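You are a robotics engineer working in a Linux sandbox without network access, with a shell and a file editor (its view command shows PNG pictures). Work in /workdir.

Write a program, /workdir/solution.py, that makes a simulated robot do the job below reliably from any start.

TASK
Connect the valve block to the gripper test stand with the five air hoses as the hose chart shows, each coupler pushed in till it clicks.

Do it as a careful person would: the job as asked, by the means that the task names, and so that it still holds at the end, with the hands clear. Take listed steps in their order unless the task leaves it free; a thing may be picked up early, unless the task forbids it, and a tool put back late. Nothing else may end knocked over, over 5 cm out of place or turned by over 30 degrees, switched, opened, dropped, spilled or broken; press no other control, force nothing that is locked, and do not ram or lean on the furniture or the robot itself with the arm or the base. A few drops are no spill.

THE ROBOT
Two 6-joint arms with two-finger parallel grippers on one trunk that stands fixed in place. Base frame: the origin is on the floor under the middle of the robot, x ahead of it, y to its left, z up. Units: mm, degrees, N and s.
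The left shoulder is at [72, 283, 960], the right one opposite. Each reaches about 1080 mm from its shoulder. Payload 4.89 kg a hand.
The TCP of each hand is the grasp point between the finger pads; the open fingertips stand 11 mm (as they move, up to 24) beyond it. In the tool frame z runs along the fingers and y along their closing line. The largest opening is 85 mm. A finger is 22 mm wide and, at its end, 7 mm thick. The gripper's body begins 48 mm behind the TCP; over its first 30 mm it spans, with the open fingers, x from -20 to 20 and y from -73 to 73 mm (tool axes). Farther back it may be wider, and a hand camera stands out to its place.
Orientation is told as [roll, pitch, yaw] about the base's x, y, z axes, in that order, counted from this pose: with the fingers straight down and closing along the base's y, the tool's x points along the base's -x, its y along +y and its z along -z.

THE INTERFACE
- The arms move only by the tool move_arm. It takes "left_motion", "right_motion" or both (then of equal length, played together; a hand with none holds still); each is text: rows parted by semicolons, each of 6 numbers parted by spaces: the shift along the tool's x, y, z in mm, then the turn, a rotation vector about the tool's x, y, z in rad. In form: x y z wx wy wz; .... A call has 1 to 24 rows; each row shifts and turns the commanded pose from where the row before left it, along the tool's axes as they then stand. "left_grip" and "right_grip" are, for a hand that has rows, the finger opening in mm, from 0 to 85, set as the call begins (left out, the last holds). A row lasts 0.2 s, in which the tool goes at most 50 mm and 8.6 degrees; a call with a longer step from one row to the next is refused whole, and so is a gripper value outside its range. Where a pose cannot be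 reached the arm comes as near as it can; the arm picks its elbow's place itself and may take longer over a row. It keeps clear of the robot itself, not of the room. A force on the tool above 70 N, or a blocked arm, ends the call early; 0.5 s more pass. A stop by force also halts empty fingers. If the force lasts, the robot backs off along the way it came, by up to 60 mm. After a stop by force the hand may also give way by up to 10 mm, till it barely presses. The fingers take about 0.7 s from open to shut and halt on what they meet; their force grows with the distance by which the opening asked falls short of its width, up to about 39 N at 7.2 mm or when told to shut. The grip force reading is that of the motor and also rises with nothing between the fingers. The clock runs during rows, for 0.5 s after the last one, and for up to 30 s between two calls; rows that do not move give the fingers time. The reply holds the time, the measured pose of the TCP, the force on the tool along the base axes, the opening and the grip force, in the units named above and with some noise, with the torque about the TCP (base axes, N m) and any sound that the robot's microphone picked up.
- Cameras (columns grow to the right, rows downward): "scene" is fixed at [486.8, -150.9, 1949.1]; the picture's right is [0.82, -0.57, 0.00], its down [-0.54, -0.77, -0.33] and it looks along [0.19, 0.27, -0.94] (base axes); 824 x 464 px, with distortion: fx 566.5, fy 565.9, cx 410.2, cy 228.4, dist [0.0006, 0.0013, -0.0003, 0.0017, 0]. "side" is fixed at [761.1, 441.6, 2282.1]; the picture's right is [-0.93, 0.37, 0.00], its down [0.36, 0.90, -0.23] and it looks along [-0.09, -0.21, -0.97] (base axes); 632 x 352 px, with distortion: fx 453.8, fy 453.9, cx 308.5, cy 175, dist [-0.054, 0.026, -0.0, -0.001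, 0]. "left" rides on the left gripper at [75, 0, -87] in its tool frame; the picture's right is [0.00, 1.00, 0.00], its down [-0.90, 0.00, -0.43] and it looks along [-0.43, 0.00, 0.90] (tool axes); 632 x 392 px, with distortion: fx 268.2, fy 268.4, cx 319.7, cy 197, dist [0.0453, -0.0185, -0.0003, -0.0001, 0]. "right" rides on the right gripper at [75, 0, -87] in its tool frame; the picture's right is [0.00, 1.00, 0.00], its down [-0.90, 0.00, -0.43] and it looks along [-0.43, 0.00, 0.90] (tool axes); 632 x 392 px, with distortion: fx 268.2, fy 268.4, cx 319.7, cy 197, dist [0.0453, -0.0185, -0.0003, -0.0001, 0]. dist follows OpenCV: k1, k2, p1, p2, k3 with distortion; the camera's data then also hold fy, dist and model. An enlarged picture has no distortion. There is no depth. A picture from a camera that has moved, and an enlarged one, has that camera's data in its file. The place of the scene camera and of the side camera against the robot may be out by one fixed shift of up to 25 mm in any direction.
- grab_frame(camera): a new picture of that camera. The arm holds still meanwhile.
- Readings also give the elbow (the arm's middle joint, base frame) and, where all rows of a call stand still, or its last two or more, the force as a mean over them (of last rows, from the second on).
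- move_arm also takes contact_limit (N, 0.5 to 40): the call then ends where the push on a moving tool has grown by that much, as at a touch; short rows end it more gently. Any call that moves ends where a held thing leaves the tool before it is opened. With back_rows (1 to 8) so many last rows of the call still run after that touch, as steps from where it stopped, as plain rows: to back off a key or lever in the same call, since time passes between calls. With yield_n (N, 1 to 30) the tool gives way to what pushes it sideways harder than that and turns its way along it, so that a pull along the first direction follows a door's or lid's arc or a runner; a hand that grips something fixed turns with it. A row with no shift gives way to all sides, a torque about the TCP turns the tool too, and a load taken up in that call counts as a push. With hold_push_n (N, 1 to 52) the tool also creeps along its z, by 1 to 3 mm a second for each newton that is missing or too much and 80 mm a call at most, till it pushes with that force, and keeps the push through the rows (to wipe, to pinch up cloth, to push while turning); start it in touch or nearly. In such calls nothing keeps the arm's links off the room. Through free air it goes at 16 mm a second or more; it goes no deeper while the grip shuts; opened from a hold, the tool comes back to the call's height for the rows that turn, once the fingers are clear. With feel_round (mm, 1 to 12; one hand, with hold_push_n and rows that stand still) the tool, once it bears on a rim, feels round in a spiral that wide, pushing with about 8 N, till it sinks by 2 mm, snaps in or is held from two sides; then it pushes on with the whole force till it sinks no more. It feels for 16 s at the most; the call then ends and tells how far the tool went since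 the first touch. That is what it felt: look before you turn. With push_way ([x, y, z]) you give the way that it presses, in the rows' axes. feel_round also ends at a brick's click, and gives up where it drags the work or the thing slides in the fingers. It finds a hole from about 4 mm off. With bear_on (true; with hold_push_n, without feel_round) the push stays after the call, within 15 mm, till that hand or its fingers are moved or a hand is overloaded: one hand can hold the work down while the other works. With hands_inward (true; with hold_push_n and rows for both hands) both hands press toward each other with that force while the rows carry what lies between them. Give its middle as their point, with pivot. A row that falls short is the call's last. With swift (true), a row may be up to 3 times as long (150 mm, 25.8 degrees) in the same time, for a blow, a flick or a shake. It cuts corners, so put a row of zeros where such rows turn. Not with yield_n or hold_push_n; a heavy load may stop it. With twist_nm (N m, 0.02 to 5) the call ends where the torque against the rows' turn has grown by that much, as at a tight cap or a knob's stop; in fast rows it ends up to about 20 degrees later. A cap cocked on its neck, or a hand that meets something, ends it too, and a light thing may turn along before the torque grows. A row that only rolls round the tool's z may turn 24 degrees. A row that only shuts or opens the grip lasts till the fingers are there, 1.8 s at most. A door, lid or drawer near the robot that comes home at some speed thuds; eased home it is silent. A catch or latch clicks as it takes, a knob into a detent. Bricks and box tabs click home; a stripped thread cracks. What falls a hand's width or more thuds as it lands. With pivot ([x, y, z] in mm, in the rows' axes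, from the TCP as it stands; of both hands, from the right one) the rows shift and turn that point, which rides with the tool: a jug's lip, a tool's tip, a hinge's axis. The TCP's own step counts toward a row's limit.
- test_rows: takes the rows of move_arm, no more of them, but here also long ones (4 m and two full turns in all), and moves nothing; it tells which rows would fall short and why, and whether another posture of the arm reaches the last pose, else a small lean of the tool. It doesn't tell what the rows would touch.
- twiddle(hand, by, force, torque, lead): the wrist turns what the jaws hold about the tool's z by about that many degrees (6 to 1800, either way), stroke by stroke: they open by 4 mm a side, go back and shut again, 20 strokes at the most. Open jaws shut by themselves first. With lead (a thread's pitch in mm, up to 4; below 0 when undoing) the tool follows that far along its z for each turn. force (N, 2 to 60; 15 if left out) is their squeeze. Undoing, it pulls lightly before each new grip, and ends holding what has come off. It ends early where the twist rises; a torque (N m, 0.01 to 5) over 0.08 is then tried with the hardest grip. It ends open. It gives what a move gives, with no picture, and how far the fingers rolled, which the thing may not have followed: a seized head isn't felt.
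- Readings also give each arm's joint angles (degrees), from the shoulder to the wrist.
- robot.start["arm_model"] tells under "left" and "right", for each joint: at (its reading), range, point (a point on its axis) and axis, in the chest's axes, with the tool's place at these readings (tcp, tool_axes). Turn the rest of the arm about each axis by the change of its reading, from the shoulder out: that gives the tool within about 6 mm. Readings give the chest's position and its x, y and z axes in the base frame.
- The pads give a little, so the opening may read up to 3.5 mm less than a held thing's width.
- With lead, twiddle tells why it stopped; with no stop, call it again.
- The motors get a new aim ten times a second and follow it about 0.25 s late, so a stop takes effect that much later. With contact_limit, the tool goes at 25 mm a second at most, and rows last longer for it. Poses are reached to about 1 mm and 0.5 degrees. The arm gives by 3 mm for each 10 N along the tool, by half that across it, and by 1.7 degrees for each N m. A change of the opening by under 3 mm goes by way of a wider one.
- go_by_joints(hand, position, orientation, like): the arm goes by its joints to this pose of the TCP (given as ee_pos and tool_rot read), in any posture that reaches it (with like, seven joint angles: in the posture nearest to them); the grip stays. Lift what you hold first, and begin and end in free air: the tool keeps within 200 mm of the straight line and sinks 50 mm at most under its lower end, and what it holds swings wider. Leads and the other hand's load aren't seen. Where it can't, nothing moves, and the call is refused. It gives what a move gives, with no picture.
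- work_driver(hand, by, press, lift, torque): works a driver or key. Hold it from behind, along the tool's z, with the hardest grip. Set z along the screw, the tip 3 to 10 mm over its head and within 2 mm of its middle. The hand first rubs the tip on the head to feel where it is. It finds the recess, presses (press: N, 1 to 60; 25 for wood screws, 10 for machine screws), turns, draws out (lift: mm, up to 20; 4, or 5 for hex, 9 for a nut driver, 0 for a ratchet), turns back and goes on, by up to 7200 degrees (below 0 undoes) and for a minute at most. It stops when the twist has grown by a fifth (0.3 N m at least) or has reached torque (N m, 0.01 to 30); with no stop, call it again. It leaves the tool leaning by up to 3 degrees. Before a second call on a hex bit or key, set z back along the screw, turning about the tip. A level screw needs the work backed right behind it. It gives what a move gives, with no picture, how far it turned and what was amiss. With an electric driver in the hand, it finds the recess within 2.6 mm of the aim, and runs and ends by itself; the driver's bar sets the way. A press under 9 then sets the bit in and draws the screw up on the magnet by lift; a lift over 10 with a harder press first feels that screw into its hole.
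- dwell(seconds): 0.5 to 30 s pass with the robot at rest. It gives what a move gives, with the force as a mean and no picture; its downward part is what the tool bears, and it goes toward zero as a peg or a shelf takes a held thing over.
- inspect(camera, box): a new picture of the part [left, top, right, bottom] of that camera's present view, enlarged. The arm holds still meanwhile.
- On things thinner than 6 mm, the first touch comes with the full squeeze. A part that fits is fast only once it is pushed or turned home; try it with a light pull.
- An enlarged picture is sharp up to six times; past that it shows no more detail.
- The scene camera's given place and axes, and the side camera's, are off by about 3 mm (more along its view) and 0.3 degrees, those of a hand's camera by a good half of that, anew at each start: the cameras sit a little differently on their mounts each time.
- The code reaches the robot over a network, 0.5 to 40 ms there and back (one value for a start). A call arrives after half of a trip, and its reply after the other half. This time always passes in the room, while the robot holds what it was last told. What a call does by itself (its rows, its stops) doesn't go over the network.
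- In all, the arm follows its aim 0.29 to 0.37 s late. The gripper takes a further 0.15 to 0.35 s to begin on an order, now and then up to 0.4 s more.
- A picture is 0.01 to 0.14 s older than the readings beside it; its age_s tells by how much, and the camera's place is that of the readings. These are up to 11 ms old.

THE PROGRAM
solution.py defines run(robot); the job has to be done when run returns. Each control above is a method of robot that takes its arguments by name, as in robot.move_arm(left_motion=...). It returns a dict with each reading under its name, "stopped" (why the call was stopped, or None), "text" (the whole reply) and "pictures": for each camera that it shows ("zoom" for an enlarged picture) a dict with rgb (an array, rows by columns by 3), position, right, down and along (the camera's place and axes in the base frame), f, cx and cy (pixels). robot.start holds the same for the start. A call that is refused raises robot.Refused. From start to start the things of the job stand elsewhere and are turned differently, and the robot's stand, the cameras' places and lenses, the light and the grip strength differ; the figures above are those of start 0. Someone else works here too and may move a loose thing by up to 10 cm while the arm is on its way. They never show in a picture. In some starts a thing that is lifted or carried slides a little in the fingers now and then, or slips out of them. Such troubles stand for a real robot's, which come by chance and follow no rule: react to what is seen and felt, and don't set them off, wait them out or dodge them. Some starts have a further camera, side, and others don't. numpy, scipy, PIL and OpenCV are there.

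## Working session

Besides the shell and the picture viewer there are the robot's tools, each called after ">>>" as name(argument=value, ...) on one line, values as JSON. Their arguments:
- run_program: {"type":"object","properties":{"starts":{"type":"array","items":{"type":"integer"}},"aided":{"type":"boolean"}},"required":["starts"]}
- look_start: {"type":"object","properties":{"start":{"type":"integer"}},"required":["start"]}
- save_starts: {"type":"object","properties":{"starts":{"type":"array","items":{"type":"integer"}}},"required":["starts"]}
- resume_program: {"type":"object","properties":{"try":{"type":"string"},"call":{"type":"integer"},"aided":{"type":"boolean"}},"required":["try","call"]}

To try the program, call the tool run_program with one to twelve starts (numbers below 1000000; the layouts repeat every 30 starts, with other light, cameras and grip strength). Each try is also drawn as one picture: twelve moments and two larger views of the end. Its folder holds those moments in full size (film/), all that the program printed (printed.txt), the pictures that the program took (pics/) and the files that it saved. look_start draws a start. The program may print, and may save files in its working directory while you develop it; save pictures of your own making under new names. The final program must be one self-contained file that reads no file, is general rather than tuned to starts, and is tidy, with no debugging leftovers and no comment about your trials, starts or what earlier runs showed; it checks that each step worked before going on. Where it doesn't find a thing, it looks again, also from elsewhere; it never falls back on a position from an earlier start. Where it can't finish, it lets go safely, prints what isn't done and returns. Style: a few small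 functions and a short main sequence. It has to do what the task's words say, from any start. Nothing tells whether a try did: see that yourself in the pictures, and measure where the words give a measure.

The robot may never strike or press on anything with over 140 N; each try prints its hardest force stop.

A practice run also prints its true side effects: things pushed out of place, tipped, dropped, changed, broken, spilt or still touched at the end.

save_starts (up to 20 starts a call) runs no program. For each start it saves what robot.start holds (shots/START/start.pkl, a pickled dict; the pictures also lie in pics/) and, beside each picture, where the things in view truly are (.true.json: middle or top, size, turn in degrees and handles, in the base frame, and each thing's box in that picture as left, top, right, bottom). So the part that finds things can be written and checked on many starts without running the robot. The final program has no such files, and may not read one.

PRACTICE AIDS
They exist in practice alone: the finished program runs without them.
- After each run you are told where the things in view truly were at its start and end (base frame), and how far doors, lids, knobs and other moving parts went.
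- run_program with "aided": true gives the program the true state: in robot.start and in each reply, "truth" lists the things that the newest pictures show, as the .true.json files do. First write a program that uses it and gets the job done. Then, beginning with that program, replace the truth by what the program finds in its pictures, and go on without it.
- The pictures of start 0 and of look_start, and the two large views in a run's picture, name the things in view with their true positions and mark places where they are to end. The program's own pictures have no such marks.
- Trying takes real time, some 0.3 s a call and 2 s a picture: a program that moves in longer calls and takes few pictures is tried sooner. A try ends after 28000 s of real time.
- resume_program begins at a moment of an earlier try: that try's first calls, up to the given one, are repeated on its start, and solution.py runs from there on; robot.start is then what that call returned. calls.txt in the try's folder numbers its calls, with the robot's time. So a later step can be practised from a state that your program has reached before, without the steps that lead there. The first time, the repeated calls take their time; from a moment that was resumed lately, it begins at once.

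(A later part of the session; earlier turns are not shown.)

```bash
cd /workdir; cat src/10_head.py src/15_arm.py
```

```text
"""Connects the valve block to the gripper test stand with five air hoses.

Lengths are in mm, angles in degrees, places in the robot's base frame.  All
looking is done with the hand cameras.
"""
import collections
import contextlib
import copy
import itertools
from dataclasses import dataclass, replace

import cv2
import numpy as np
from PIL import Image, ImageDraw, ImageFont
from scipy import ndimage, optimize, spatial
from scipy.spatial.transform import Rotation

AHEAD, LEFT, UP = np.eye(3)
# The hoses' colours, as shares of the brightness of a white surface next to them.
SHADES = {"red": (0.82, 0.3, 0.29), "yellow": (1.0, 0.86, 0.33), "green": (0.33, 0.65, 0.43),
          "blue": (0.31, 0.47, 0.77), "black": (0.29, 0.29, 0.29)}
COLOURS = tuple(SHADES)
VALVE, STAND = 0, 1
BLOCK_NAMES = {VALVE: "valve block", STAND: "test stand"}
LABELS = {VALVE: ("1", "2", "3", "4", "5"), STAND: ("OPEN", "SHUT", "LIFT", "VAC", "BLOW")}

PORT_PITCH, PORT_HEIGHT = 40.0, 50.0
# A coupler along its axis, counted from the middle of its hexagonal body.
PIN_TIP, COLLAR_FRONT, BODY_HALF, RELIEF_END = 26.0, 16.0, 12.0, -20.0
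AXIS_HEIGHT, HOSE_RADIUS, HOSE_LENGTH = 6.0, 2.0, 440.0


class Trouble(Exception):
    """A step did not work out."""


def unit(v):
    return v / np.linalg.norm(v, axis=-1, keepdims=True)


def heading(yaw):
    angle = np.radians(yaw)
    return np.stack([np.cos(angle), np.sin(angle), 0 * angle], -1)


def bearing(v):
    return np.degrees(np.arctan2(v[..., 1], v[..., 0]))


def wrap(angle):
    return (angle + 180.0) % 360.0 - 180.0


def frame(yaw=0.0, pitch=0.0, roll=0.0):
    """Axes of a thing that heads along yaw, is rolled about that way and has its nose up by pitch."""
    angles = np.stack(np.broadcast_arrays(yaw, roll, np.negative(pitch)), -1)
    return Rotation.from_euler("ZXY", angles, degrees=True).as_matrix()


def tool(yaw=0.0, pitch=0.0, roll=0.0):
    """Tool axes: fingers down, their tips swung by pitch toward the heading."""
    return frame(yaw, pitch, roll) * [-1.0, 1.0, -1.0]


def pose_at(place, offset=(0, 0, 0), yaw=0.0, pitch=0.0, roll=0.0):
    """The pose (x, y, z, yaw, pitch, roll) that brings the tool's point offset to place."""
    return np.r_[place - tool(yaw, pitch, roll) @ offset, yaw, pitch, roll]


def shifted(pose, by):
    return pose + np.r_[by, 0, 0, 0]


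def track(poses, pace=45.0, turn=8.0):
    """The way through poses in even steps of at most pace and turn."""
    steps = [poses[0]]
    for a, b in zip(poses, poses[1:]):
        count = max(np.linalg.norm((b - a)[:3]) / pace, np.abs(b - a)[3:].sum() / turn)
        steps.extend(np.linspace(a, b, int(count) + 2)[1:])
    return np.array(steps)


@dataclass
class Box:
    """An upright box: bounds low and high in a frame at origin that is turned by yaw."""
    origin: np.ndarray
    yaw: float
    low: tuple
    high: tuple

    def corners(self):
        return self.origin + np.array(list(itertools.product(*zip(self.low, self.high)))) @ frame(self.yaw).T

    def distance(self, points):
        local = (points - self.origin) @ frame(self.yaw)
        out = np.maximum(np.array(self.low) - local, local - np.array(self.high))
        return np.linalg.norm(np.maximum(out, 0), axis=-1) + np.minimum(out.max(-1), 0)


class View:
    """A white-balanced picture with the geometry of its camera."""

    def __init__(self, picture):
        rgb = picture["rgb"].astype(np.float32)
        grey = rgb.mean(2)
        bright = rgb[(grey >= np.median(grey)) & (rgb.max(2) < 254)]
        cast = np.median(bright / (bright.mean(1, keepdims=True) + 1), axis=0) if len(bright) else np.ones(3)
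        self.rgb = (rgb / cast).astype(np.float32)
        self.position = np.array(picture["position"], float)
        self.axes = np.array([picture["right"], picture["down"], picture["along"]], float)
        self.focal = np.array([picture["f"], picture.get("fy", picture["f"])])
        self.centre = np.array([picture["cx"], picture["cy"]])
        self.dist = np.array(picture.get("dist", np.zeros(5)), float)
        self.hidden = np.zeros(grey.shape, np.uint8)

    def remounted(self, error):
        """This view with the camera shifted and turned by error, both in its own axes."""
        view = copy.copy(self)
        view.position = self.position + error[:3] @ self.axes
        view.axes = Rotation.from_rotvec(error[3:], degrees=True).as_matrix() @ self.axes
        return view

    def project(self, points):
        local = (np.asarray(points, float) - self.position) @ self.axes.T
        x, y = (local[..., i] / np.maximum(local[..., 2], 1.0) for i in (0, 1))
        k1, k2, p1, p2, k3 = self.dist
        r2 = np.minimum(x * x + y * y, 3.0)
        gain = 1 + r2 * (k1 + r2 * (k2 + r2 * k3))
        u = x * gain + 2 * p1 * x * y + p2 * (r2 + 2 * x * x)
        v = y * gain + 2 * p2 * x * y + p1 * (r2 + 2 * y * y)
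        return np.stack([u, v], -1) * self.focal + self.centre

    def rays(self, pixels):
        flat = (np.asarray(pixels, float).reshape(-1, 1, 2) - self.centre) / self.focal
        flat = cv2.undistortPoints(flat, np.eye(3), self.dist).reshape(-1, 2)
        return unit(np.c_[flat, np.ones(len(flat))] @ self.axes)

    def hide(self, corners, margin=2):
        """Marks the pixels that a convex thing covers."""
        hull = cv2.convexHull(np.clip(self.project(corners), -5000, 5000).round().astype(np.int32))
        cv2.fillConvexPoly(self.hidden, hull, 1)
        cv2.polylines(self.hidden, [hull], True, 1, 2 * margin)

    def sample(self, points, image=None, outside=0):
        """The picture's (or image's) values at a two-dimensional array of places."""
        uv = self.project(points).astype(np.float32)
        return cv2.remap(self.rgb if image is None else image, uv[..., 0], uv[..., 1],
                         cv2.INTER_LINEAR, borderValue=outside)

    def sees(self, points):
        return self.sample(points, 255 * self.hidden, 255) == 0


def grid(origin, row_way, rows, column_way, columns):
    """Places origin + row * row_way + column * column_way."""
    return origin + np.multiply.outer(rows, row_way)[:, None] + np.multiply.outer(columns, column_way)[None]


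def peaks(score, size, floor):
    """Row and column of the local maxima above floor, the highest first."""
    found = np.argwhere((score == ndimage.maximum_filter(score, size)) & (score > floor))
    return found[np.argsort(-score[tuple(found.T)])]


def brassiness(rgb):
    return np.minimum(0.85 * rgb[..., 0], rgb[..., 1]) - rgb[..., 2]


# ---------------------------------------------------------------- the arms

FINGERTIP, PAD_HALF = 24.0, 11.0
CAMERA, CAMERA_WAY = np.array([75.0, 0, -87]), np.array([-0.43, 0, 0.9])
WRIST_BACK, WRIST_LINK, WRIST_SIDE, UPPER_ARM, FOREARM = 242.0, 100.0, 134.0, 425.0, 392.0
# Balls (x, y, z, radius) in tool axes that cover the nearly shut gripper, its camera and the flange.
HAND = np.array([(x, side * y, z, r) for side in (-1, 1) for y, z, r, half in
                 [(16, 20, 4, 7), (20, 12, 7, 4), (20, 0, 7, 4), (22, -14, 10, 8), (34, -30, 12, 8),
                  (45, -46, 12, 8), (54, -62, 12, 8), (40, -80, 16, 6)] for x in (-half, half)]
                + [(0, 0, z, 42) for z in (-115, -150, -195, -WRIST_BACK)] + [(75, 0, -92, 28), (-40, 0, -115, 25)])


class Arm:
    """One arm: its moves, its readings and the room that it takes up."""

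    def __init__(self, robot, name):
        self.robot, self.name, self.side = robot, name, 1 if name == "left" else -1
        self.base = np.add(robot.start["chest position"], robot.start["arm_model"][name]["point"][0])
        self.home = np.r_[self.base + (290, -100, 320), 0, 0, 0]
        self.pose, self.mount, self.heard = self.home, np.zeros(6), set()
        self.read(robot.start)
        self.aim = self.pose

    def read(self, reply):
        turn = Rotation.from_euler("xyz", reply[f"{self.name}_tool_rot"], degrees=True)
        yaw, roll, dip = turn.as_euler("ZXY", degrees=True)
        self.pose = np.r_[reply[f"{self.name}_ee_pos"], self.pose[3] + wrap(yaw - self.pose[3]), -dip, roll]
        self.width, self.force = reply[f"{self.name}_gripper_width"], np.array(reply[f"{self.name}_ft_force"])
        self.heard |= {sound for sound in ("snap", "pop") if sound in reply["text"].partition("heard:")[2]}

    def place_of(self, offset):
        return self.pose[:3] + np.asarray(offset) @ tool(*self.pose[3:]).T

    def call(self, control, **arguments):
        try:
            return getattr(self.robot, control)(**arguments)
        except self.robot.Refused as reason:
            raise Trouble(f"the robot refused: {reason}") from reason

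    def play(self, rows, grip=None, **options):
        """One call; tells whether it was cut short."""
        if grip is not None:
            options[f"{self.name}_grip"] = grip
        options[f"{self.name}_motion"] = ";".join(" ".join(f"{v:.5f}" for v in row) for row in rows)
        reply = self.call("move_arm", **options)
        self.read(reply)
        cut_short = bool(reply["stopped"]) or "now the measured one" in reply["text"]
        if cut_short:
            self.aim = self.pose
        return cut_short

    def move(self, *poses, pace=45.0, rest=1, **options):
        """Moves through poses; tells whether it was stopped on the way.

        The next move starts from the measured place but from the turn that was asked for,
        because correcting the wrist's small errors only makes new ones.
        """
        steps = track([self.aim, *poses], pace)
        axes = tool(*steps[:, 3:].T)
        shifts = np.einsum("nij,ni->nj", axes[:-1], np.diff(steps[:, :3], axis=0))
        turns = Rotation.from_matrix(axes[:-1].transpose(0, 2, 1) @ axes[1:]).as_rotvec()
        rows = np.r_[np.c_[shifts, turns], np.zeros((rest, 6))]
        if any(self.play(part, **options) for part in np.array_split(rows, (len(rows) + 23) // 24)):
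            return True
        turned_as_asked = np.abs(self.pose - steps[-1])[3:].max() < 1
        self.aim = np.r_[self.pose[:3], (steps[-1] if turned_as_asked else self.pose)[3:]]
        return False

    def go(self, *poses, **options):
        """A move through free air that has to arrive."""
        if self.move(*poses, **options) or np.linalg.norm((self.pose - poses[-1])[:3]) > 25:
            raise Trouble(f"the {self.name} hand did not arrive")

    def bring(self, offset, place, tolerance):
        """Shifts the hand through free air till its point offset is at place."""
        for _ in range(4):
            miss = place - self.place_of(offset)
            if np.abs(miss).max() > tolerance:
                self.go(shifted(self.aim, miss), pace=20)

    def grip(self, opening):
        self.play(np.zeros((1, 6)), grip=opening)

    def look(self, box=None):
        """A picture from this hand, or an enlarged part of it, with the fingers marked as hidden."""
        if box is None:
            view = View(self.call("grab_frame", camera=self.name)["pictures"][self.name])
        else:
            view = View(self.call("inspect", camera=self.name, box=list(box))["pictures"]["zoom"])
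        view = view.remounted(self.mount)
        gap, tip = self.width / 2 - 2, np.interp(self.width, (0, 40, 85), (25, 23, 12))
        pad, links = [(12, gap + 12, tip), (12, gap + 20, tip - 38)], [(18, gap + 28, tip - 36), (22, 76, -52)]
        for side, part in itertools.product((-1, 1), (pad, links)):
            view.hide(self.place_of([(x, side * y, z) for half, outer, z in part
                                     for x in (-half, half) for y in (gap, outer)]))
        return view

    def clearance(self, poses, boxes):
        """For each pose the least gap between the arm and the boxes, or the limits of its reach."""
        axes = tool(*poses[:, 3:].T)
        wrist = poses[:, :3] - WRIST_BACK * axes[..., 2]
        out = wrist - self.base
        swing = bearing(out) + self.side * np.degrees(np.arcsin(WRIST_SIDE / np.hypot(*out[:, :2].T).clip(140)))
        outward = self.side * heading(swing + 90)
        inner = wrist - WRIST_LINK * self.side * unit(np.cross(axes[..., 2], outward))
        outer = inner + WRIST_SIDE * outward
        span = np.linalg.norm(outer - self.base, axis=1, keepdims=True)
        line = (outer - self.base) / span
        along = (span ** 2 + UPPER_ARM ** 2 - FOREARM ** 2) / (2 * span)
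        rise = np.sqrt(np.maximum(UPPER_ARM ** 2 - along ** 2, 0))
        elbow = self.base + along * line + rise * self.side * np.cross(line, outward)
        links = [(inner + wrist) / 2, inner, (inner + outer) / 2, outer + 22 * outward,
                 *np.linspace(outer, elbow, 8)]
        balls = np.concatenate([poses[:, None, :3] + HAND[:, :3] @ axes.transpose(0, 2, 1), np.stack(links, 1)], 1)
        radii = np.r_[HAND[:, 3], [44] * len(links)]
        spare = np.minimum(UPPER_ARM + FOREARM - 10 - span[:, 0], 2 * (172 - np.abs(poses[:, 3] - swing)))
        return np.min([(box.distance(balls) - radii).min(1) for box in boxes] + [spare.clip(-5)], axis=0)

    def least_gap(self, poses, boxes):
        return self.clearance(track(poses, pace=15), boxes).min()

    def nearest(self, pose, boxes):
        """The pose, drawn back toward the robot as far as it takes to be free and well within reach."""
        poses = np.array([shifted(pose, back * np.array([-1, 0, -0.3])) for back in range(0, 150, 5)])
        return poses[np.minimum(self.clearance(poses, boxes), 10).argmax()]

    def travel(self, goal, boxes, **options):
        """Goes to goal by the first free way through the air: straight, or drawn back on the way."""
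        back = [np.r_[self.home[0] + 100, pose[1], self.home[2] - 70, pose[3:]] for pose in (self.aim, goal)]
        ways = [[goal], [back[0], goal], [back[1], goal], [*back, goal], [self.home, goal]]
        enough = min(self.clearance(np.array([self.aim, goal]), boxes).min() - 2, 15)
        gaps = [min(self.least_gap([self.aim, *way], boxes), enough) for way in ways]
        if max(gaps) < min(enough, 0) - 3:
            raise Trouble(f"the {self.name} hand has no free way")
        self.go(*ways[np.argmax(gaps)], **options)
```

```bash
cd /workdir; cat src/50_plan.py
```

```text
# ---------------------------------------------------------------- planning

OPENING, HOSE_OPENING, GRIP_BEHIND, FINGER_THICKNESS = 20.0, 14.0, 2.0, 7.0
HOVER, CARRY, SIGHTING, FINGER_WAY = 120.0, 64.0, 55.0, 18.0
# How the hand may stand to what it grips, the handiest first: pitch, roll, skew, and how far the fingertips
# stay over the table.  Raised fingertips take a coupler without the hoses that lie next to it.
FLIPS = (0, 180, -180)
PLUG_STANCES = [(pitch, roll, 0, 0) for roll in (0, 5, -5) for pitch in (6, 14)]
UPRIGHT_STANCES = list(itertools.product((0, 10, -10, 20, 30), [0], FLIPS, [0]))
SHIFT_STANCES = (UPRIGHT_STANCES + list(itertools.product((0, 14, -14), (9, -9), FLIPS, [0]))
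                 + list(itertools.product((0, 7, -7), [0], FLIPS, [3.6])))
HOSE_STANCES = UPRIGHT_STANCES + [(pitch, 0, flip + skew, 0) for pitch in (20, 30, 40)
                                  for skew in (25, -25, 45, -45) for flip in FLIPS]


@dataclass(eq=False)
class End:
    """An end of a hose: the block that it is meant for, its coupler's pose, and places along the hose."""
    colour: str
    block: int
    middle: np.ndarray
    yaw: float
    hose: np.ndarray = None
    in_sight: bool = True

    @property
    def key(self):
        return self.colour, self.block

    @property
    def side(self):
        """The sign of y on the side of its partner that this end belongs on."""
        return 1 if self.block == VALVE else -1

    @property
    def tail(self):
        return self.middle + RELIEF_END * heading(self.yaw)

    def box(self):
        return Box(self.middle, self.yaw, (RELIEF_END, -7, -AXIS_HEIGHT), (COLLAR_FRONT, 7, AXIS_HEIGHT))


@dataclass
class Grasp:
    """A grip on an end at place, which lies so far behind the coupler's middle and heads along yaw.

    Fingers that come down ahead of the coupler run in along the table, which parts it from a neighbour.
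    """
    arm: Arm
    end: End
    place: np.ndarray
    yaw: float
    behind: float
    pitch: float = 0.0
    roll: float = 0.0
    skew: float = 0.0
    raised: float = 0.0

    @property
    def on_hose(self):
        return self.behind > BODY_HALF

    @property
    def run_in(self):
        return max(-self.behind - 10, 0)

    @property
    def slant(self):
        return abs(np.sin(np.radians(self.skew)))

    @property
    def opening(self):
        return HOSE_OPENING + 25 * self.slant if self.on_hose else OPENING

    @property
    def room_needed(self):
        return 2.0 if self.raised else self.opening / 2 + FINGER_THICKNESS + PAD_HALF * self.slant

    def room(self, table):
        middle = self.place if self.on_hose else self.place + self.behind * heading(self.yaw)
        return table.finger_room(self.end.colour, middle, self.yaw, self.on_hose, max(-self.behind, 0))

    def pose(self):
        """The hand's pose for this grip; a hose is gripped with the fingertips' lowest corners."""
        upward = tool(0, self.pitch, self.roll)[2]
        height, corner = (HOSE_RADIUS, (PAD_HALF - 2) * np.sign(self.pitch)) if self.on_hose else (AXIS_HEIGHT, 0)
        lowest = np.abs(upward) @ (PAD_HALF, self.opening / 2 + FINGER_THICKNESS, FINGERTIP)
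        offset = (corner, 0, (height - self.raised - lowest - upward[0] * corner) / upward[2])
        return pose_at(self.place + (height - AXIS_HEIGHT) * UP, offset, self.yaw + self.skew, self.pitch, self.roll)

    def at(self, middle, yaw):
        """The same grip with the coupler lying elsewhere."""
        return replace(self, place=middle - (self.behind + self.run_in) * heading(yaw), yaw=yaw)

    def tip(self, pose):
        """Where the pin's tip is in tool axes, if the fingers shut at pose."""
        tip = (self.place + (PIN_TIP + self.behind) * heading(self.yaw) - pose[:3]) @ tool(*pose[3:])
        return tip * (1, 0, 1)

    def holds(self):
        """Whether the fingers are as far apart as what they grip is thick."""
        return 1 < self.arm.width < 5.5 if self.on_hose else 10.5 < self.arm.width < 15.5

    def is_like(self, other):
        return self.raised == other.raised and np.linalg.norm(self.place - other.place) < 15


@dataclass
class Move:
    """A grasp, the same grip where it is to be let go (with none, it goes into its port), and how high it travels."""
    grasp: Grasp
    release: Grasp = None
    height: float = CARRY


def wound(yaw, block):
    """A coupler's heading, counted so that turning it back to zero puts no loop into its hose."""
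    return wrap(yaw - 60) + 60 if block == VALVE else wrap(yaw + 60) - 60


def hose_curve(a, b):
    """A guess at the places along a hose between the ends a and b."""
    t, handles = np.linspace(0, 1, 45)[:, None], np.arange(20.0, 330, 15)[:, None, None]
    curves = ((1 - t) ** 3 * a.tail + 3 * t * (1 - t) ** 2 * (a.tail - handles * heading(a.yaw))
              + t ** 3 * b.tail + 3 * t ** 2 * (1 - t) * (b.tail - handles * heading(b.yaw)))
    lengths = np.linalg.norm(np.diff(curves, axis=1), axis=2).sum(1)
    return curves[np.abs(lengths - HOSE_LENGTH).argmin()]


def apart(a, b):
    """The distance between places as seen from above."""
    return np.linalg.norm((a - b)[..., :2], axis=-1)


def gap_to(curve, places):
    return apart(places[..., None, :], curve).min(-1, initial=1000)


def gap_to_hull(curves, places):
    """How far places lie outside the area that the curves span."""
    if not curves:
        return np.full(len(places), np.inf)
    sides = spatial.ConvexHull(np.concatenate(curves)[:, :2]).equations
    return (places[:, :2] @ sides[:, :2].T + sides[:, 2]).max(1)


def turning(hose):
    """By how much a hose turns to the left along its way; zero if only a part of it is known."""
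    steps = np.diff(hose, axis=0)
    return wrap(np.diff(bearing(steps))).sum() * (np.linalg.norm(steps, axis=1).sum() > 0.9 * HOSE_LENGTH)


def drag(moved, other):
    """How far a loose end is pulled along when the other end of its hose is put at moved."""
    bend = np.abs(wrap(moved.yaw - bearing(moved.tail - other.tail)))
    return np.maximum(apart(moved.tail, other.tail) + 0.75 * bend - 400, 0)


def first(things):
    return next(filter(None, things), None)


class Planner:
    """Knows what is plugged in and what lies where, and chooses the next move."""

    def __init__(self, arms, blocks, bench, ports):
        self.arms, self.blocks, self.bench, self.ports = arms, blocks, bench, ports
        self.plugged, self.ends, self.table, self.order = set(), [], None, ()
        self.moved, self.failed = collections.defaultdict(list), []
        self.crowding = False

    def seat(self, colour, block):
        """That end as it sits in its port."""
        port, yaw = self.blocks[block].port(self.ports[colour, block]), self.blocks[block].yaw
        return End(colour, block, port - COLLAR_FRONT * heading(yaw), yaw)

    def arc(self, colour):
        """Where that hose will lie once it is connected."""
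        return hose_curve(self.seat(colour, VALVE), self.seat(colour, STAND))

    def ends_of(self, colour):
        return [end for end in self.ends if end.colour == colour]

    def partner(self, end):
        return first(other for other in self.ends_of(end.colour) if other.block != end.block) or self.seat(
            end.colour, 1 - end.block)

    def covered_by(self, curve, colour):
        """The loose couplers of other hoses that a hose along curve would lie on or next to."""
        return [end for end in self.ends if end.colour != colour and gap_to(curve, end.middle) < 30]

    def fixtures(self):
        return [box for block in self.blocks for box in block.boxes()]

    def obstacles(self, arm, *ignored):
        """What this arm has to keep clear of, but for some loose ends."""
        idle = [Box(other.home[:3], 0, (-150, -100, -30), (60, 100, 400)) for other in self.arms if other is not arm]
        ends = [self.seat(*key) for key in self.plugged] + [e for e in self.ends if e.in_sight and e not in ignored]
        return self.bench.boxes + self.fixtures() + idle + [end.box() for end in ends]

    # What the arms can do

    def least_gap(self, grasp):
        """The least gap round the arm on its way to the grasp; running in, it may nudge loose ends."""
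        arm, pose = grasp.arm, grasp.pose()
        poses = np.array([shifted(pose, height * UP) for height in (0, 30, 60, 90, HOVER)])
        gap = arm.clearance(poses, self.obstacles(arm, grasp.end)).min()
        if grasp.run_in:
            ran_in = shifted(pose, -grasp.run_in * heading(grasp.yaw))
            gap = min(gap, arm.least_gap([ran_in], self.obstacles(arm, *self.ends)))
        return gap

    def within_reach(self, end, middles, yaws):
        """For each of these ways that the coupler might lie, whether an arm could get at it."""
        poses = np.c_[middles + (FINGERTIP - AXIS_HEIGHT) * UP, yaws, np.tile(PLUG_STANCES[0][:2], (len(yaws), 1))]
        gaps = [[arm.clearance(shifted(poses, height * UP), self.obstacles(arm, end)) for height in (0, HOVER)]
                for arm in self.arms]
        return np.min(gaps, axis=1).max(0) > 5

    def grasps_at(self, end, site, stances):
        """The grips at a site (place, yaw, behind) that the fingers and an arm have room for."""
        room = np.inf if self.crowding else Grasp(self.arms[0], end, *site).room(self.table)
        for stance, arm in itertools.product(stances, self.arms):
            grasp = Grasp(arm, end, *site, *stance)
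            if (self.bench.margin(grasp.place) > 15 and room > grasp.room_needed + 1.5
                    and not any(map(grasp.is_like, self.failed)) and self.least_gap(grasp) > 3):
                yield grasp

    def coupler_grasps(self, end, stances, behind=GRIP_BEHIND):
        if end.in_sight:
            yield from self.grasps_at(end, (end.middle - behind * heading(end.yaw), end.yaw, behind), stances)

    def hose_grasps(self, end):
        hose = end.hose
        for i in range(4, min(len(hose) - 3, 64), 2):
            site = hose[i], end.yaw + wrap(bearing(hose[i - 2] - hose[i + 2]) - end.yaw), 5.0 * i - RELIEF_END
            yield from itertools.islice(self.grasps_at(end, site, HOSE_STANCES), 3)

    def lift(self, grasp):
        """The poses that take a gripped coupler out from under any hose over its pin, up, and off the blocks."""
        drawn_back = shifted(grasp.pose(), 18 * (UP - heading(grasp.yaw)))
        pose = shifted(drawn_back, (CARRY - 18) * UP)
        clear = min(block.middle[0] for block in self.blocks) - SIGHTING - PIN_TIP
        return [grasp.pose(), drawn_back, pose, np.r_[min(pose[0], clear), pose[1:]]]

    def approach(self, grasp, tip):
        """The poses in front of the port, far and near, with the pin's tip at that place in the hand."""
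        seat, boxes = self.seat(*grasp.end.key), self.obstacles(grasp.arm, grasp.end)
        inward = heading(seat.yaw)
        port = seat.middle + COLLAR_FRONT * inward
        places = (port - SIGHTING * inward + (CARRY + AXIS_HEIGHT - PORT_HEIGHT) * UP, port - 5 * inward)
        ways = ([pose_at(place, tip, seat.yaw, grasp.pitch, roll) for place in places] for roll in (0, 7, -7, 14, -14))
        return first(way for way in ways if grasp.arm.least_gap([*way, shifted(way[-1], 12 * inward)], boxes) > 0)

    def delivery(self, move):
        """The poses from the grasp to the release."""
        up = [shifted(move.grasp.pose(), move.height * UP)] if move.grasp.on_hose else self.lift(move.grasp)
        return [*up, shifted(move.release.pose(), move.height * UP), move.release.pose()]

    def can_deliver(self, move):
        arm, way = move.grasp.arm, [*self.delivery(move), shifted(move.release.pose(), HOVER * UP)]
        return arm.least_gap(way, self.obstacles(arm, *(self.ends if move.grasp.on_hose else [move.grasp.end]))) > 1

    # The three kinds of move

    def plug_move(self, end):
        """A move that takes the end straight into its port, or None."""
        for grasp in [] if self.crowding else self.coupler_grasps(end, PLUG_STANCES):
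            poses = self.approach(grasp, grasp.tip(grasp.pose()))
            if poses and grasp.arm.least_gap([*self.lift(grasp), poses[0]], self.obstacles(grasp.arm, end)) > 1:
                return Move(grasp)
        return None

    def spots(self, end, earlier):
        """Free places to lay the end down at, the best first.

        Good ones are new, away from where the earlier hoses will hang, and not straight back along its own hose.
        """
        other, seat = self.partner(end), self.seat(*end.key)
        arcs = [self.arc(colour) for colour in COLOURS if colour in earlier or not self.ends_of(colour)]
        tried = np.reshape([move.release.place for move in self.moved[end.key]], (-1, 3))
        places = np.tile(self.table.places[::15, ::15].reshape(-1, 3), (2, 1))
        room = np.tile(self.table.room(end.colour)[::15, ::15].ravel(), 2)
        span, away = apart(places, other.middle), wound(bearing(places - other.middle), end.block)
        share = np.maximum(np.minimum(span / 370, 1), np.repeat((0.0, 1.0), len(places) // 2))
        spot = replace(end, middle=places, yaw=share * np.clip(away, -110, 110))
        cost = (0.3 * apart(places, seat.middle) + 0.15 * apart(places, end.middle) + 0.3 * np.abs(spot.yaw)
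                + 6 * np.maximum(50 - room, 0) + 8 * np.maximum(50 - gap_to_hull(arcs, places), 0)
                + 3 * drag(spot, other) + 2 * np.maximum(90 - gap_to(tried, places), 0)
                + 2.5 * np.maximum(110 - apart(places, end.middle - 180 * heading(end.yaw)), 0))
        free = ((room > 22) & (self.bench.margin(places) > 50) & (places[:, 0] < seat.middle[0] - 55) & (span > 60)
                & (apart(places, end.middle) > 28) & (end.side * (places - other.middle)[:, 1] > 25))
        if other.key in self.plugged:
            free &= span < 350
        else:
            other_seat = self.seat(*other.key)
            cost += 3 * np.maximum(end.side * (other_seat.middle - places)[:, 1] + 40, 0) + 2 * drag(other_seat, spot)
        free[free] = self.within_reach(end, places[free], spot.yaw[free])
        rated = []
        for i in np.flatnonzero(free)[np.argsort(cost[free])][:80]:
            moved = replace(end, middle=places[i], yaw=spot.yaw[i])
            curve = hose_curve(moved, other)
            overhang = max(-self.bench.margin(curve).min(), 0)
            crossed = sum(gap_to(e.hose, curve).min() < 7 for e in self.ends if e.colour in earlier)
            rated.append((cost[i] + 150 * (len(self.covered_by(curve, end.colour)) + crossed) + 2 * overhang, moved))
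        return [moved for _, moved in sorted(rated, key=lambda pair: pair[0])]

    def shift_move(self, end, *keep_clear):
        """A move that lays the coupler down in the open, clear of the hoses that go in before it, or None."""
        sites = [(SHIFT_STANCES, GRIP_BEHIND), (UPRIGHT_STANCES, -24), (UPRIGHT_STANCES, -40)]
        grasps = list(itertools.islice((grasp for site in sites for grasp in self.coupler_grasps(end, *site)), 6))
        spots = self.spots(end, self.order[:self.order.index(end.colour)] + keep_clear) if grasps else []
        moves = (Move(grasp, grasp.at(spot.middle, spot.yaw)) for spot in spots for grasp in grasps)
        return first(filter(self.can_deliver, moves))

    def pulls(self, end):
        """Ways to draw the end along by its hose: the cost, the move, and the coupler's pose after it.

        The fingers stay just over the table where nothing is in their way, and else go over the other hoses.
        """
        other, room = self.partner(end), self.table.room(end.colour)
        ways = range(-80, 81, 20) if end.middle[0] < self.bench.front + 30 else range(100, 261, 20)
        for grasp, way, length in itertools.product(self.hose_grasps(end), ways, range(45, 260, 25)):
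            place = grasp.place + length * heading(way)
            yaw = grasp.yaw + wrap(bearing(end.middle - place) - grasp.yaw)
            middle, drawn = place + grasp.behind * heading(yaw), apart(place, end.middle) - grasp.behind
            slack = HOSE_LENGTH + BODY_HALF - grasp.behind - apart(place, other.tail)
            if drawn < 30 or self.bench.margin(place) < 20 or (slack < 50 and other.key in self.plugged):
                continue
            *passed, landing = self.table.at(room, np.array([[*np.linspace(grasp.place, place, 20)[2:], middle]]))[0]
            if passed[-1] > FINGER_WAY:
                low, pushed = min(passed) > FINGER_WAY, apart(grasp.place, other.tail) - apart(place, other.tail)
                cost = (0.3 * grasp.behind + 0.2 * (length + abs(yaw - grasp.yaw)) + abs(grasp.pitch) - 50 * low
                        + max(pushed, 0) - 0.5 * min(slack, 0) - 4 * min(landing, 34))
                release = replace(grasp, place=place, yaw=grasp.yaw + np.clip(yaw - grasp.yaw, -40, 40))
                yield cost, Move(grasp, release, 8 if low else 50), middle, yaw

    def pull_move(self, end):
        """A move that draws a coupler which cannot be gripped into the open by its hose, or None."""
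        options = list(self.pulls(end))
        if not options:
            return None
        costs, moves, middles, yaws = zip(*options)
        costs = costs - 120 * self.within_reach(end, np.array(middles), yaws)
        return first(filter(self.can_deliver, (moves[i] for i in np.argsort(costs))))

    # Choosing

    def make_way(self, end, *keep_clear):
        """Shifts the end, or pulls it if shifting is not possible or has been done several times."""
        kinds = [lambda: self.shift_move(end, *keep_clear), lambda: self.pull_move(end)]
        shifts = sum(not move.grasp.on_hose for move in self.moved[end.key][-3:])
        return first(kind() for kind in kinds[::-1 if shifts == 3 else 1])

    def strain(self, end):
        """How far plugging this end in first would drag its partner along; passing over it counts for more."""
        seat, other = self.seat(*end.key), self.partner(end)
        ahead, aside, _ = seat.middle - other.middle
        return drag(seat, other) + 1000 * (end.side * aside < 55 - 0.3 * np.clip(ahead, 50, 250))

    def steps(self, colour):
        """The moves that would bring this hose on, the most pressing first; None for one that is not possible.

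        Couplers that the hose would cover are laid aside, and both its ends are got ready before one is plugged in.
        """
        for end in self.covered_by(self.arc(colour), colour):
            if len(self.moved[end.key]) < 2:
                yield self.make_way(end, colour)
        end, *others = sorted(self.ends_of(colour), key=self.strain)
        plug = self.plug_move(end)
        if plug is None:
            yield self.make_way(end)
        elif others and self.strain(end) > 45 and len(self.moved[end.key]) < 4:
            yield self.shift_move(end)
        for other in others:
            if len(self.moved[other.key]) < 4 and not self.plug_move(other):
                yield self.make_way(other)
        yield plug

    def hindrance(self, colour, later):
        """How awkward it is to connect a hose before a later one."""
        ends, later_ends, layer = self.ends_of(colour), self.ends_of(later), self.table.layers[later]
        gaps = gap_to(self.arc(colour), np.array([end.middle for end in later_ends]))
        near = np.arange(-16.0, 17)
        beset = sum(self.table.patch(layer, end.middle, end.yaw, near, near).sum() > 20 for end in ends)
        underneath = self.table.at(layer, ends[0].hose[None]).max() > 0.5
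        way = sum(apart(end.middle, self.seat(*end.key).middle) for end in ends)
        return (np.clip((42 - gaps) / 20, 0, 1).sum() + 0.6 * beset + 0.4 * underneath + 0.002 * way
                + 20 * (len(later_ends) == 1))

    def choose(self, stuck):
        """The next move, taking the hoses one at a time in the order in which they hinder each other least.

        When stuck once, the fingers may push other hoses aside; when stuck twice, a begun hose is left for later.
        """
        self.crowding = stuck == 1
        colours = [colour for colour in COLOURS if self.ends_of(colour)]
        costs = {pair: self.hindrance(*pair) for pair in itertools.permutations(colours, 2)}
        self.order = min(itertools.permutations(colours),
                         key=lambda order: sum(costs[pair] for pair in itertools.combinations(order, 2)))
        begun = [colour for colour in self.order if len(self.ends_of(colour)) == 1 and stuck < 2]
        return first(move for colour in begun or self.order for move in self.steps(colour))
```

```bash
cd /workdir; cat src/60_work.py src/80_main.py
```

```text
# ---------------------------------------------------------------- looking round

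MIDDLE_OF_PICTURE, HALVES_OF_PICTURE = (140, 90, 500, 313), [(0, 0, 330, 290), (302, 0, 632, 290)]
SIGHTS = [(0, 6), (-35, 20), (35, 20), (0, 40)]
LOOKOUTS = [(-155, -15, 325), (-120, 110, 330), (-150, -110, 310)]


def between(blocks):
    return (blocks[VALVE].middle + blocks[STAND].middle) / 2


def locate_blocks(arm):
    """Looks ahead, from several places if need be, till both blocks are found."""
    for x, y, z, pitch in [(600, 130, 1120, 45), (520, 130, 1150, 45), (620, 20, 1120, 50), (620, 240, 1120, 50)]:
        arm.go(np.array([x, y, z, 0, pitch, 0.0]), grip=85, rest=2)
        view = arm.look()
        blocks = find_blocks(view)
        if blocks:
            return [fit_block(block, sight_rings(view, block)) for block in blocks]
    raise Trouble("the valve block and the stand were not found")


def look_at_ports(arm, block):
    """Close views of a block's ports from four sides."""
    views = []
    for yaw, pitch in SIGHTS:
        arm.go(pose_at(block.middle - 8 * UP, CAMERA + 230 * CAMERA_WAY, block.yaw + yaw, pitch), grip=85, rest=2)
        views.append(arm.look(MIDDLE_OF_PICTURE))
    return views


def calibrate(arm, blocks):
    """Learns the mounting error of the hand's camera; gives the blocks as measured, and their views."""
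    views = [look_at_ports(arm, block) for block in blocks]
    sightings = [[seen for view in some for seen in sight_rings(view, block)] for some, block in zip(views, blocks)]
    if min(map(len, sightings)) < 10:
        raise Trouble(f"the {arm.name} hand does not see the ports")
    arm.mount, blocks = fit_mount(blocks, sightings)
    return blocks, [[view.remounted(arm.mount) for view in some] for some in views]


def look_at_chart(arm, blocks):
    """Reads the chart behind the blocks, from several places if need be."""
    for offset in [(-180, 0, 235), (-180, 70, 250), (-180, -70, 250), (-240, 0, 260)]:
        arm.go(pose_at(between(blocks) + offset, pitch=60), rest=2)
        with contextlib.suppress(Trouble):
            return read_chart(arm.look((140, 60, 500, 283)), chart_plane(blocks))
    raise Trouble("the hose chart could not be read")


def set_up(robot):
    """Measures the blocks and the bench, and reads from the chart which end goes into which port."""
    left, right = arms = Arm(robot, "left"), Arm(robot, "right")
    right.go(right.home)
    blocks, views = calibrate(left, locate_blocks(left))
    labels = [list(read_labels(views[block], blocks[block], LABELS[block])) for block in (VALVE, STAND)]
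    ports = {(colour, block): labels[block].index(texts[block])
             for colour, texts in look_at_chart(left, blocks).items() for block in (VALVE, STAND)}
    left.go(pose_at(between(blocks) + (-165, -15, 300), pitch=-5), grip=4, rest=2)
    bench = find_bench(left.look(), *blocks)
    left.go(left.home)
    calibrate(right, blocks[STAND:])
    log('SETUP', blocks, left.mount, right.mount, ports, bench.height, bench.front, bench.left, bench.right)  #DBG
    return Planner(arms, blocks, bench, ports)


def travel(plan, arm, goal, **options):
    """Takes a hand to goal by a free way, after sending the other one home."""
    for other in plan.arms:
        if other is not arm and np.abs(other.aim - other.home).max() > 10:
            other.travel(other.home, plan.obstacles(other))
    arm.travel(goal, plan.obstacles(arm), **options)


def look_from(plan, pose, opening, *parts):
    """Enlarged parts of the view from pose, or from as near to it as a hand gets."""
    goals = {arm: arm.nearest(pose, plan.obstacles(arm)) for arm in plan.arms}
    arm = max(goals, key=lambda arm: (arm.least_gap([goals[arm]], plan.obstacles(arm)) > 0,
                                      goals[arm][0] + 15 * arm.side))
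    travel(plan, arm, goals[arm], grip=opening, rest=2)
    return [arm.look(part) for part in parts]


def map_table(plan, views, low, high):
    for view, box in itertools.product(views, plan.fixtures() + [plan.seat(*key).box() for key in plan.plugged]):
        view.hide(box.corners())
    return Map(views, plan.bench, low, high)


def survey(plan, lookout):
    """Maps the table and notes the loose ends, from that lookout and from more while one is not in sight."""
    bench, views = plan.bench, []
    for offset in np.roll(LOOKOUTS, -lookout, axis=0):
        with contextlib.suppress(Trouble):
            views = look_from(plan, pose_at(between(plan.blocks) + offset, pitch=-5), 4, *HALVES_OF_PICTURE) + views
            plan.table = map_table(plan, views, (bench.front, bench.right), (bench.back, bench.left))
            plan.ends = [end for colour in COLOURS for end in loose_ends(plan, colour, views[0])]
            if sum(end.in_sight for end in plan.ends) + len(plan.plugged) == len(plan.ports):
                return
    if not views:
        raise Trouble("no hand gets to a place from which to see the table")


def loose_ends(plan, colour, view):
    """The hose's ends that are not plugged in.  One that is out of sight is found by following the hose.

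    The end for the valve block is the one that lies to the left, and from which the hose bends to the left.
    """
    table, blocks = plan.table, [block for block in (VALVE, STAND) if (colour, block) not in plan.plugged]
    found = [(place, yaw, table.trace(colour, place + RELIEF_END * heading(yaw), yaw + 180), True)
             for place, yaw in (table.couplers(colour)[:len(blocks)] if blocks else [])]
    if len(found) == len(blocks) - 1:
        if found:
            hose = found[0][2]
        else:
            seat = plan.seat(colour, 1 - blocks[0])
            ray = seat.tail - view.position
            on_map = view.position + ray * (table.origin[2] - view.position[2]) / ray[2]
            hose = table.trace(colour, on_map, seat.yaw + 180)
        if len(hose) > 12:
            found.append((hose[-1], bearing(hose[-1] - hose[-5]), hose[::-1], False))
    if len(found) < len(blocks):
        return []
    found.sort(key=lambda end: -end[0][1] - 0.5 * turning(end[2]))
    return [End(colour, block, place, wound(yaw, block), hose, in_sight)
            for block, (place, yaw, hose, in_sight) in zip(blocks, found)]


def is_seated(plan, seat, view):
    """Whether the view shows that coupler's rear end, as far as it stands out against the table, in its place."""
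    ports = Map([view], plan.bench, seat.middle - 60, seat.middle + 60, PORT_HEIGHT)
    hidden = PORT_HEIGHT * (seat.middle[0] + COLLAR_FRONT - view.position[0]) / (view.position[2] - plan.bench.height)
    likeness, middle, _ = ports.fit_coupler(seat.colour, seat.middle, [seat.yaw], 6, int(COLLAR_FRONT - hidden) - 3)
    log('   seated', seat.key, round(likeness, 2), middle - seat.middle, int(COLLAR_FRONT - hidden) - 3)  #DBG
    return likeness > 0.55 and np.linalg.norm(middle - seat.middle) < 4.5


def check_ports(plan):
    """Looks down on the couplers that clicked, and strikes off those that no longer sit in their ports."""
    for index, block in enumerate(plan.blocks):
        view, = look_from(plan, pose_at(block.middle + (-85, 0, 200), CAMERA), 85, MIDDLE_OF_PICTURE)
        view.hide(block.boxes()[0].corners())
        plan.plugged -= {key for key in plan.plugged if key[1] == index and not is_seated(plan, plan.seat(*key), view)}


# ---------------------------------------------------------------- handling

MOST_MOVES, LIGHT_GRIP = 60, 9.5


def look_closer(plan, grasp):
    """The grasp as corrected by a picture from right above it."""
    table = map_table(plan, [grasp.arm.look()], grasp.place - 90, grasp.place + 90)
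    if grasp.on_hose:
        fit, place, yaw = table.fit_hose(grasp.end.colour, grasp.place, grasp.yaw)
        found = [(place, yaw)] if fit > 0.3 else []
    else:
        found = [(middle - grasp.behind * heading(yaw), yaw) for middle, yaw in table.couplers(grasp.end.colour)]
    for place, yaw in found:
        closer = replace(grasp, place=place, yaw=grasp.yaw + wrap(yaw - grasp.yaw))
        if np.linalg.norm(place - grasp.place) < 30: log('   closer', place, round(yaw), 'was', grasp.place, round(grasp.yaw), 'room', round(closer.room(table) - grasp.room_needed, 1), 'was', round(grasp.room(plan.table) - grasp.room_needed, 1), 'gap', round(plan.least_gap(closer), 1))  #DBG
        if (apart(place, grasp.place) < 20 and abs(closer.yaw - grasp.yaw) < 30 and plan.least_gap(closer) > 0
                and (plan.crowding or closer.room(table) >= closer.room_needed)):
            return closer
    raise Trouble("it does not lie as expected")


def pick_up(plan, grasp):
    """Lowers the fingers round the end till they touch down, and grips it; gives the grasp as it was made."""
    arm = grasp.arm
    travel(plan, arm, shifted(grasp.pose(), HOVER * UP), grip=grasp.opening, rest=2)
    grasp = look_closer(plan, grasp)
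    pose = grasp.pose()
    arm.go(shifted(pose, HOVER * UP), shifted(pose, 18 * UP), pace=25)
    arm.bring((0, 0, 0), pose[:3] + 15 * UP, 1.0)
    arm.move(shifted(arm.aim, -(18 + grasp.raised) * UP), pace=1.8, contact_limit=3)
    log('   down', arm.pose - pose)  #DBG
    if arm.pose[2] > pose[2] + 2.5:
        raise Trouble("the fingers met something")
    if grasp.raised and arm.pose[2] < pose[2] - grasp.raised / 2:
        arm.bring((0, 0, 0), np.r_[pose[:2], arm.pose[2] + grasp.raised - 0.7], 0.6)
        log('   raised', arm.pose - pose)  #DBG
    if grasp.run_in:
        arm.move(shifted(arm.aim, 1.5 * UP - grasp.run_in * heading(grasp.yaw)), pace=3, contact_limit=5)
        log('   ran in', arm.pose - pose)  #DBG
    arm.grip(LIGHT_GRIP if grasp.raised else 0)
    if not grasp.holds():
        raise Trouble(f"the fingers shut to {arm.width} mm")
    return grasp


def lay_down(grasp, *way):
    """Follows the way as far as no hose holds the hand back, and lowers what is held till it touches down."""
    arm = grasp.arm
    arm.move(*way[:-1], shifted(way[-1], 8 * UP), pace=5, contact_limit=6)
    if arm.width > 1:
        arm.move(np.r_[arm.aim[:2], way[-1][2] + 1, arm.aim[3:]], pace=2.5, contact_limit=4)
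    if not grasp.holds():
        raise Trouble("it slipped out of the fingers")


def let_go(plan, arm):
    """Opens the fingers a little and rises clear of everything, giving way to a hose that clings to them."""
    boxes, lowest = plan.obstacles(arm, *plan.ends), plan.bench.height + FINGERTIP
    if arm.width < OPENING - 2:
        arm.grip(OPENING + 14 * (arm.least_gap([arm.aim], boxes) > 12))
    if arm.pose[2] > lowest + 30:
        arm.move(shifted(arm.aim, -7 * AHEAD), pace=5, contact_limit=4)
    for _ in range(5):
        rise = (lowest + HOVER - arm.pose[2]) * UP
        way = shifted(arm.aim, 0.4 * rise), arm.nearest(shifted(arm.aim, rise), boxes)
        if rise[2] < 20 or not arm.move(*way, pace=5, contact_limit=4):
            return
        log('   clings', arm.force)  #DBG
        slack = shifted(arm.aim, 20 * heading(bearing(arm.force)))
        if arm.force @ arm.force > 4 and arm.least_gap([arm.aim, slack], boxes) > 1:
            arm.move(slack, pace=5, contact_limit=6)


def push_home(grasp, tip, port, inward):
    """Pushes the pin into the port, feeling round for it if it meets the rim; tells whether it clicked.

    A coupler whose hose held its tail off the table sits nose down in the fingers, so one that sticks is levelled.
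    """
    arm = grasp.arm

    def depth():
        return (arm.place_of(tip) - port) @ inward

    arm.heard.discard("snap")
    arm.bring(tip, port - 4 * inward, 0.6)
    log('   before', arm.place_of(tip) - port)  #DBG
    arm.move(shifted(arm.aim, 20 * inward), pace=1.2, contact_limit=14, rest=2)
    log('   pushed', arm.place_of(tip) - port, arm.heard)  #DBG
    if "snap" not in arm.heard and depth() < 4 and grasp.holds():
        way = inward @ tool(*arm.pose[3:])
        arm.play(np.zeros((2, 6)), hold_push_n=20, feel_round=5, push_way=way.round(4).tolist())
        arm.aim = arm.pose
        log('   felt', arm.place_of(tip) - port, arm.heard)  #DBG
    for nose_up in (4, 6, 7):
        if "snap" not in arm.heard and depth() > 3 and grasp.holds():
            levelled = pose_at(arm.place_of(tip), tip, *(arm.aim[3:] + (0, nose_up, 0)))
            arm.move(levelled, shifted(levelled, (17 - depth()) * inward), pace=1.2, contact_limit=24, rest=2)
            log('   pushed on', arm.place_of(tip) - port, arm.heard)  #DBG
    return "snap" in arm.heard


def plug_in(plan, grasp):
    """Takes the gripped coupler into its port; if it does not click, lays it back where it was."""
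    arm, seat, lift = grasp.arm, plan.seat(*grasp.end.key), plan.lift(grasp)
    tip, inward = grasp.tip(arm.pose), heading(seat.yaw)
    poses = plan.approach(grasp, tip)
    if poses and not arm.move(*lift[1:], poses[0], pace=22, rest=2) and grasp.holds():
        arm.look((255, 195, 385, 300))  #DBG
        arm.go(shifted(poses[1], -4 * inward), pace=20)
        if push_home(grasp, tip, seat.middle + COLLAR_FRONT * inward, inward):
            plan.plugged.add(seat.key)
            return
        arm.move(shifted(arm.aim, -18 * inward), poses[0], pace=10)
        arm.look((255, 195, 385, 300))  #DBG
    if poses and grasp.holds():
        lay_down(grasp, *lift[::-1])
    raise Trouble("the coupler did not get into its port")


def carry_out(plan, move):
    """Makes a move and tells whether it worked; the hand ends open and clear whatever comes of it."""
    try:
        grasp = pick_up(plan, move.grasp)
        if move.release is None:
            plug_in(plan, grasp)
        else:
            plan.moved[grasp.end.key].append(move)
            lay_down(grasp, *plan.delivery(replace(move, grasp=grasp)))
        return True
    except Trouble:
        log('TROUBLE', __import__('sys').exc_info()[1])  #DBG
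        return False
    finally:
        let_go(plan, move.grasp.arm)


def all_seated(plan):
    """Whether the job is done; the ports are looked at when it seems so, or when something was heard to pop."""
    if len(plan.plugged) == len(plan.ports) or any("pop" in arm.heard for arm in plan.arms):
        for arm in plan.arms:
            arm.heard.clear()
        check_ports(plan)
    return len(plan.plugged) == len(plan.ports)


def connect(plan):
    """Looks and makes one move at a time, till all ten couplers are seen to sit in their ports.

    A grip that failed is not tried again as long as there are others from any lookout.
    """
    idle = 0
    for _ in range(MOST_MOVES):
        survey(plan, idle)
        log('ENDS', *[f'{e.colour}{e.block}:{e.middle[0]:.0f},{e.middle[1]:.0f},{e.yaw:.0f}' + '?' * (not e.in_sight) for e in plan.ends])  #DBG
        move = plan.choose(stuck=idle // len(LOOKOUTS))
        if move: g, r = move.grasp, move.release; log('MOVE', _, g.end.key, g.arm.name, g.place, round(g.yaw), 'behind', g.behind, g.pitch, g.roll, g.skew, 'raised', g.raised, 'to', r and (r.place, round(r.yaw), move.height), *plan.order, 'crowding' * plan.crowding)  #DBG
        else: log('IDLE')  #DBG
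        if move and not carry_out(plan, move):
            plan.failed.append(move.grasp)
        else:
            idle = 0 if move else idle + 1
            if idle % len(LOOKOUTS) == 0:
                plan.failed.clear()
        if all_seated(plan):
            return
        if idle == 3 * len(LOOKOUTS):
            raise Trouble("no way was found to get at the remaining ends")
    raise Trouble("too many moves went wrong")


def run(robot):
    robot = Spy(robot)  #DBG
    try:
        plan = set_up(robot)
    except Trouble as trouble:
        print(f"No hose is connected: {trouble}.")
        return
    try:
        connect(plan)
        print("All five hoses are connected as the chart shows.")
    except Trouble as trouble:
        undone = [f"{colour} at the {BLOCK_NAMES[block]}" for colour, block in plan.ports.keys() - plan.plugged]
        print(f"Stopped, as {trouble}.  Not plugged in: {', '.join(sorted(undone)) or 'none that is known'}.")
    with contextlib.suppress(Trouble):
        travel(plan, plan.arms[0], plan.arms[0].home)
    log('DONE', len(plan.plugged))  #DBG
```

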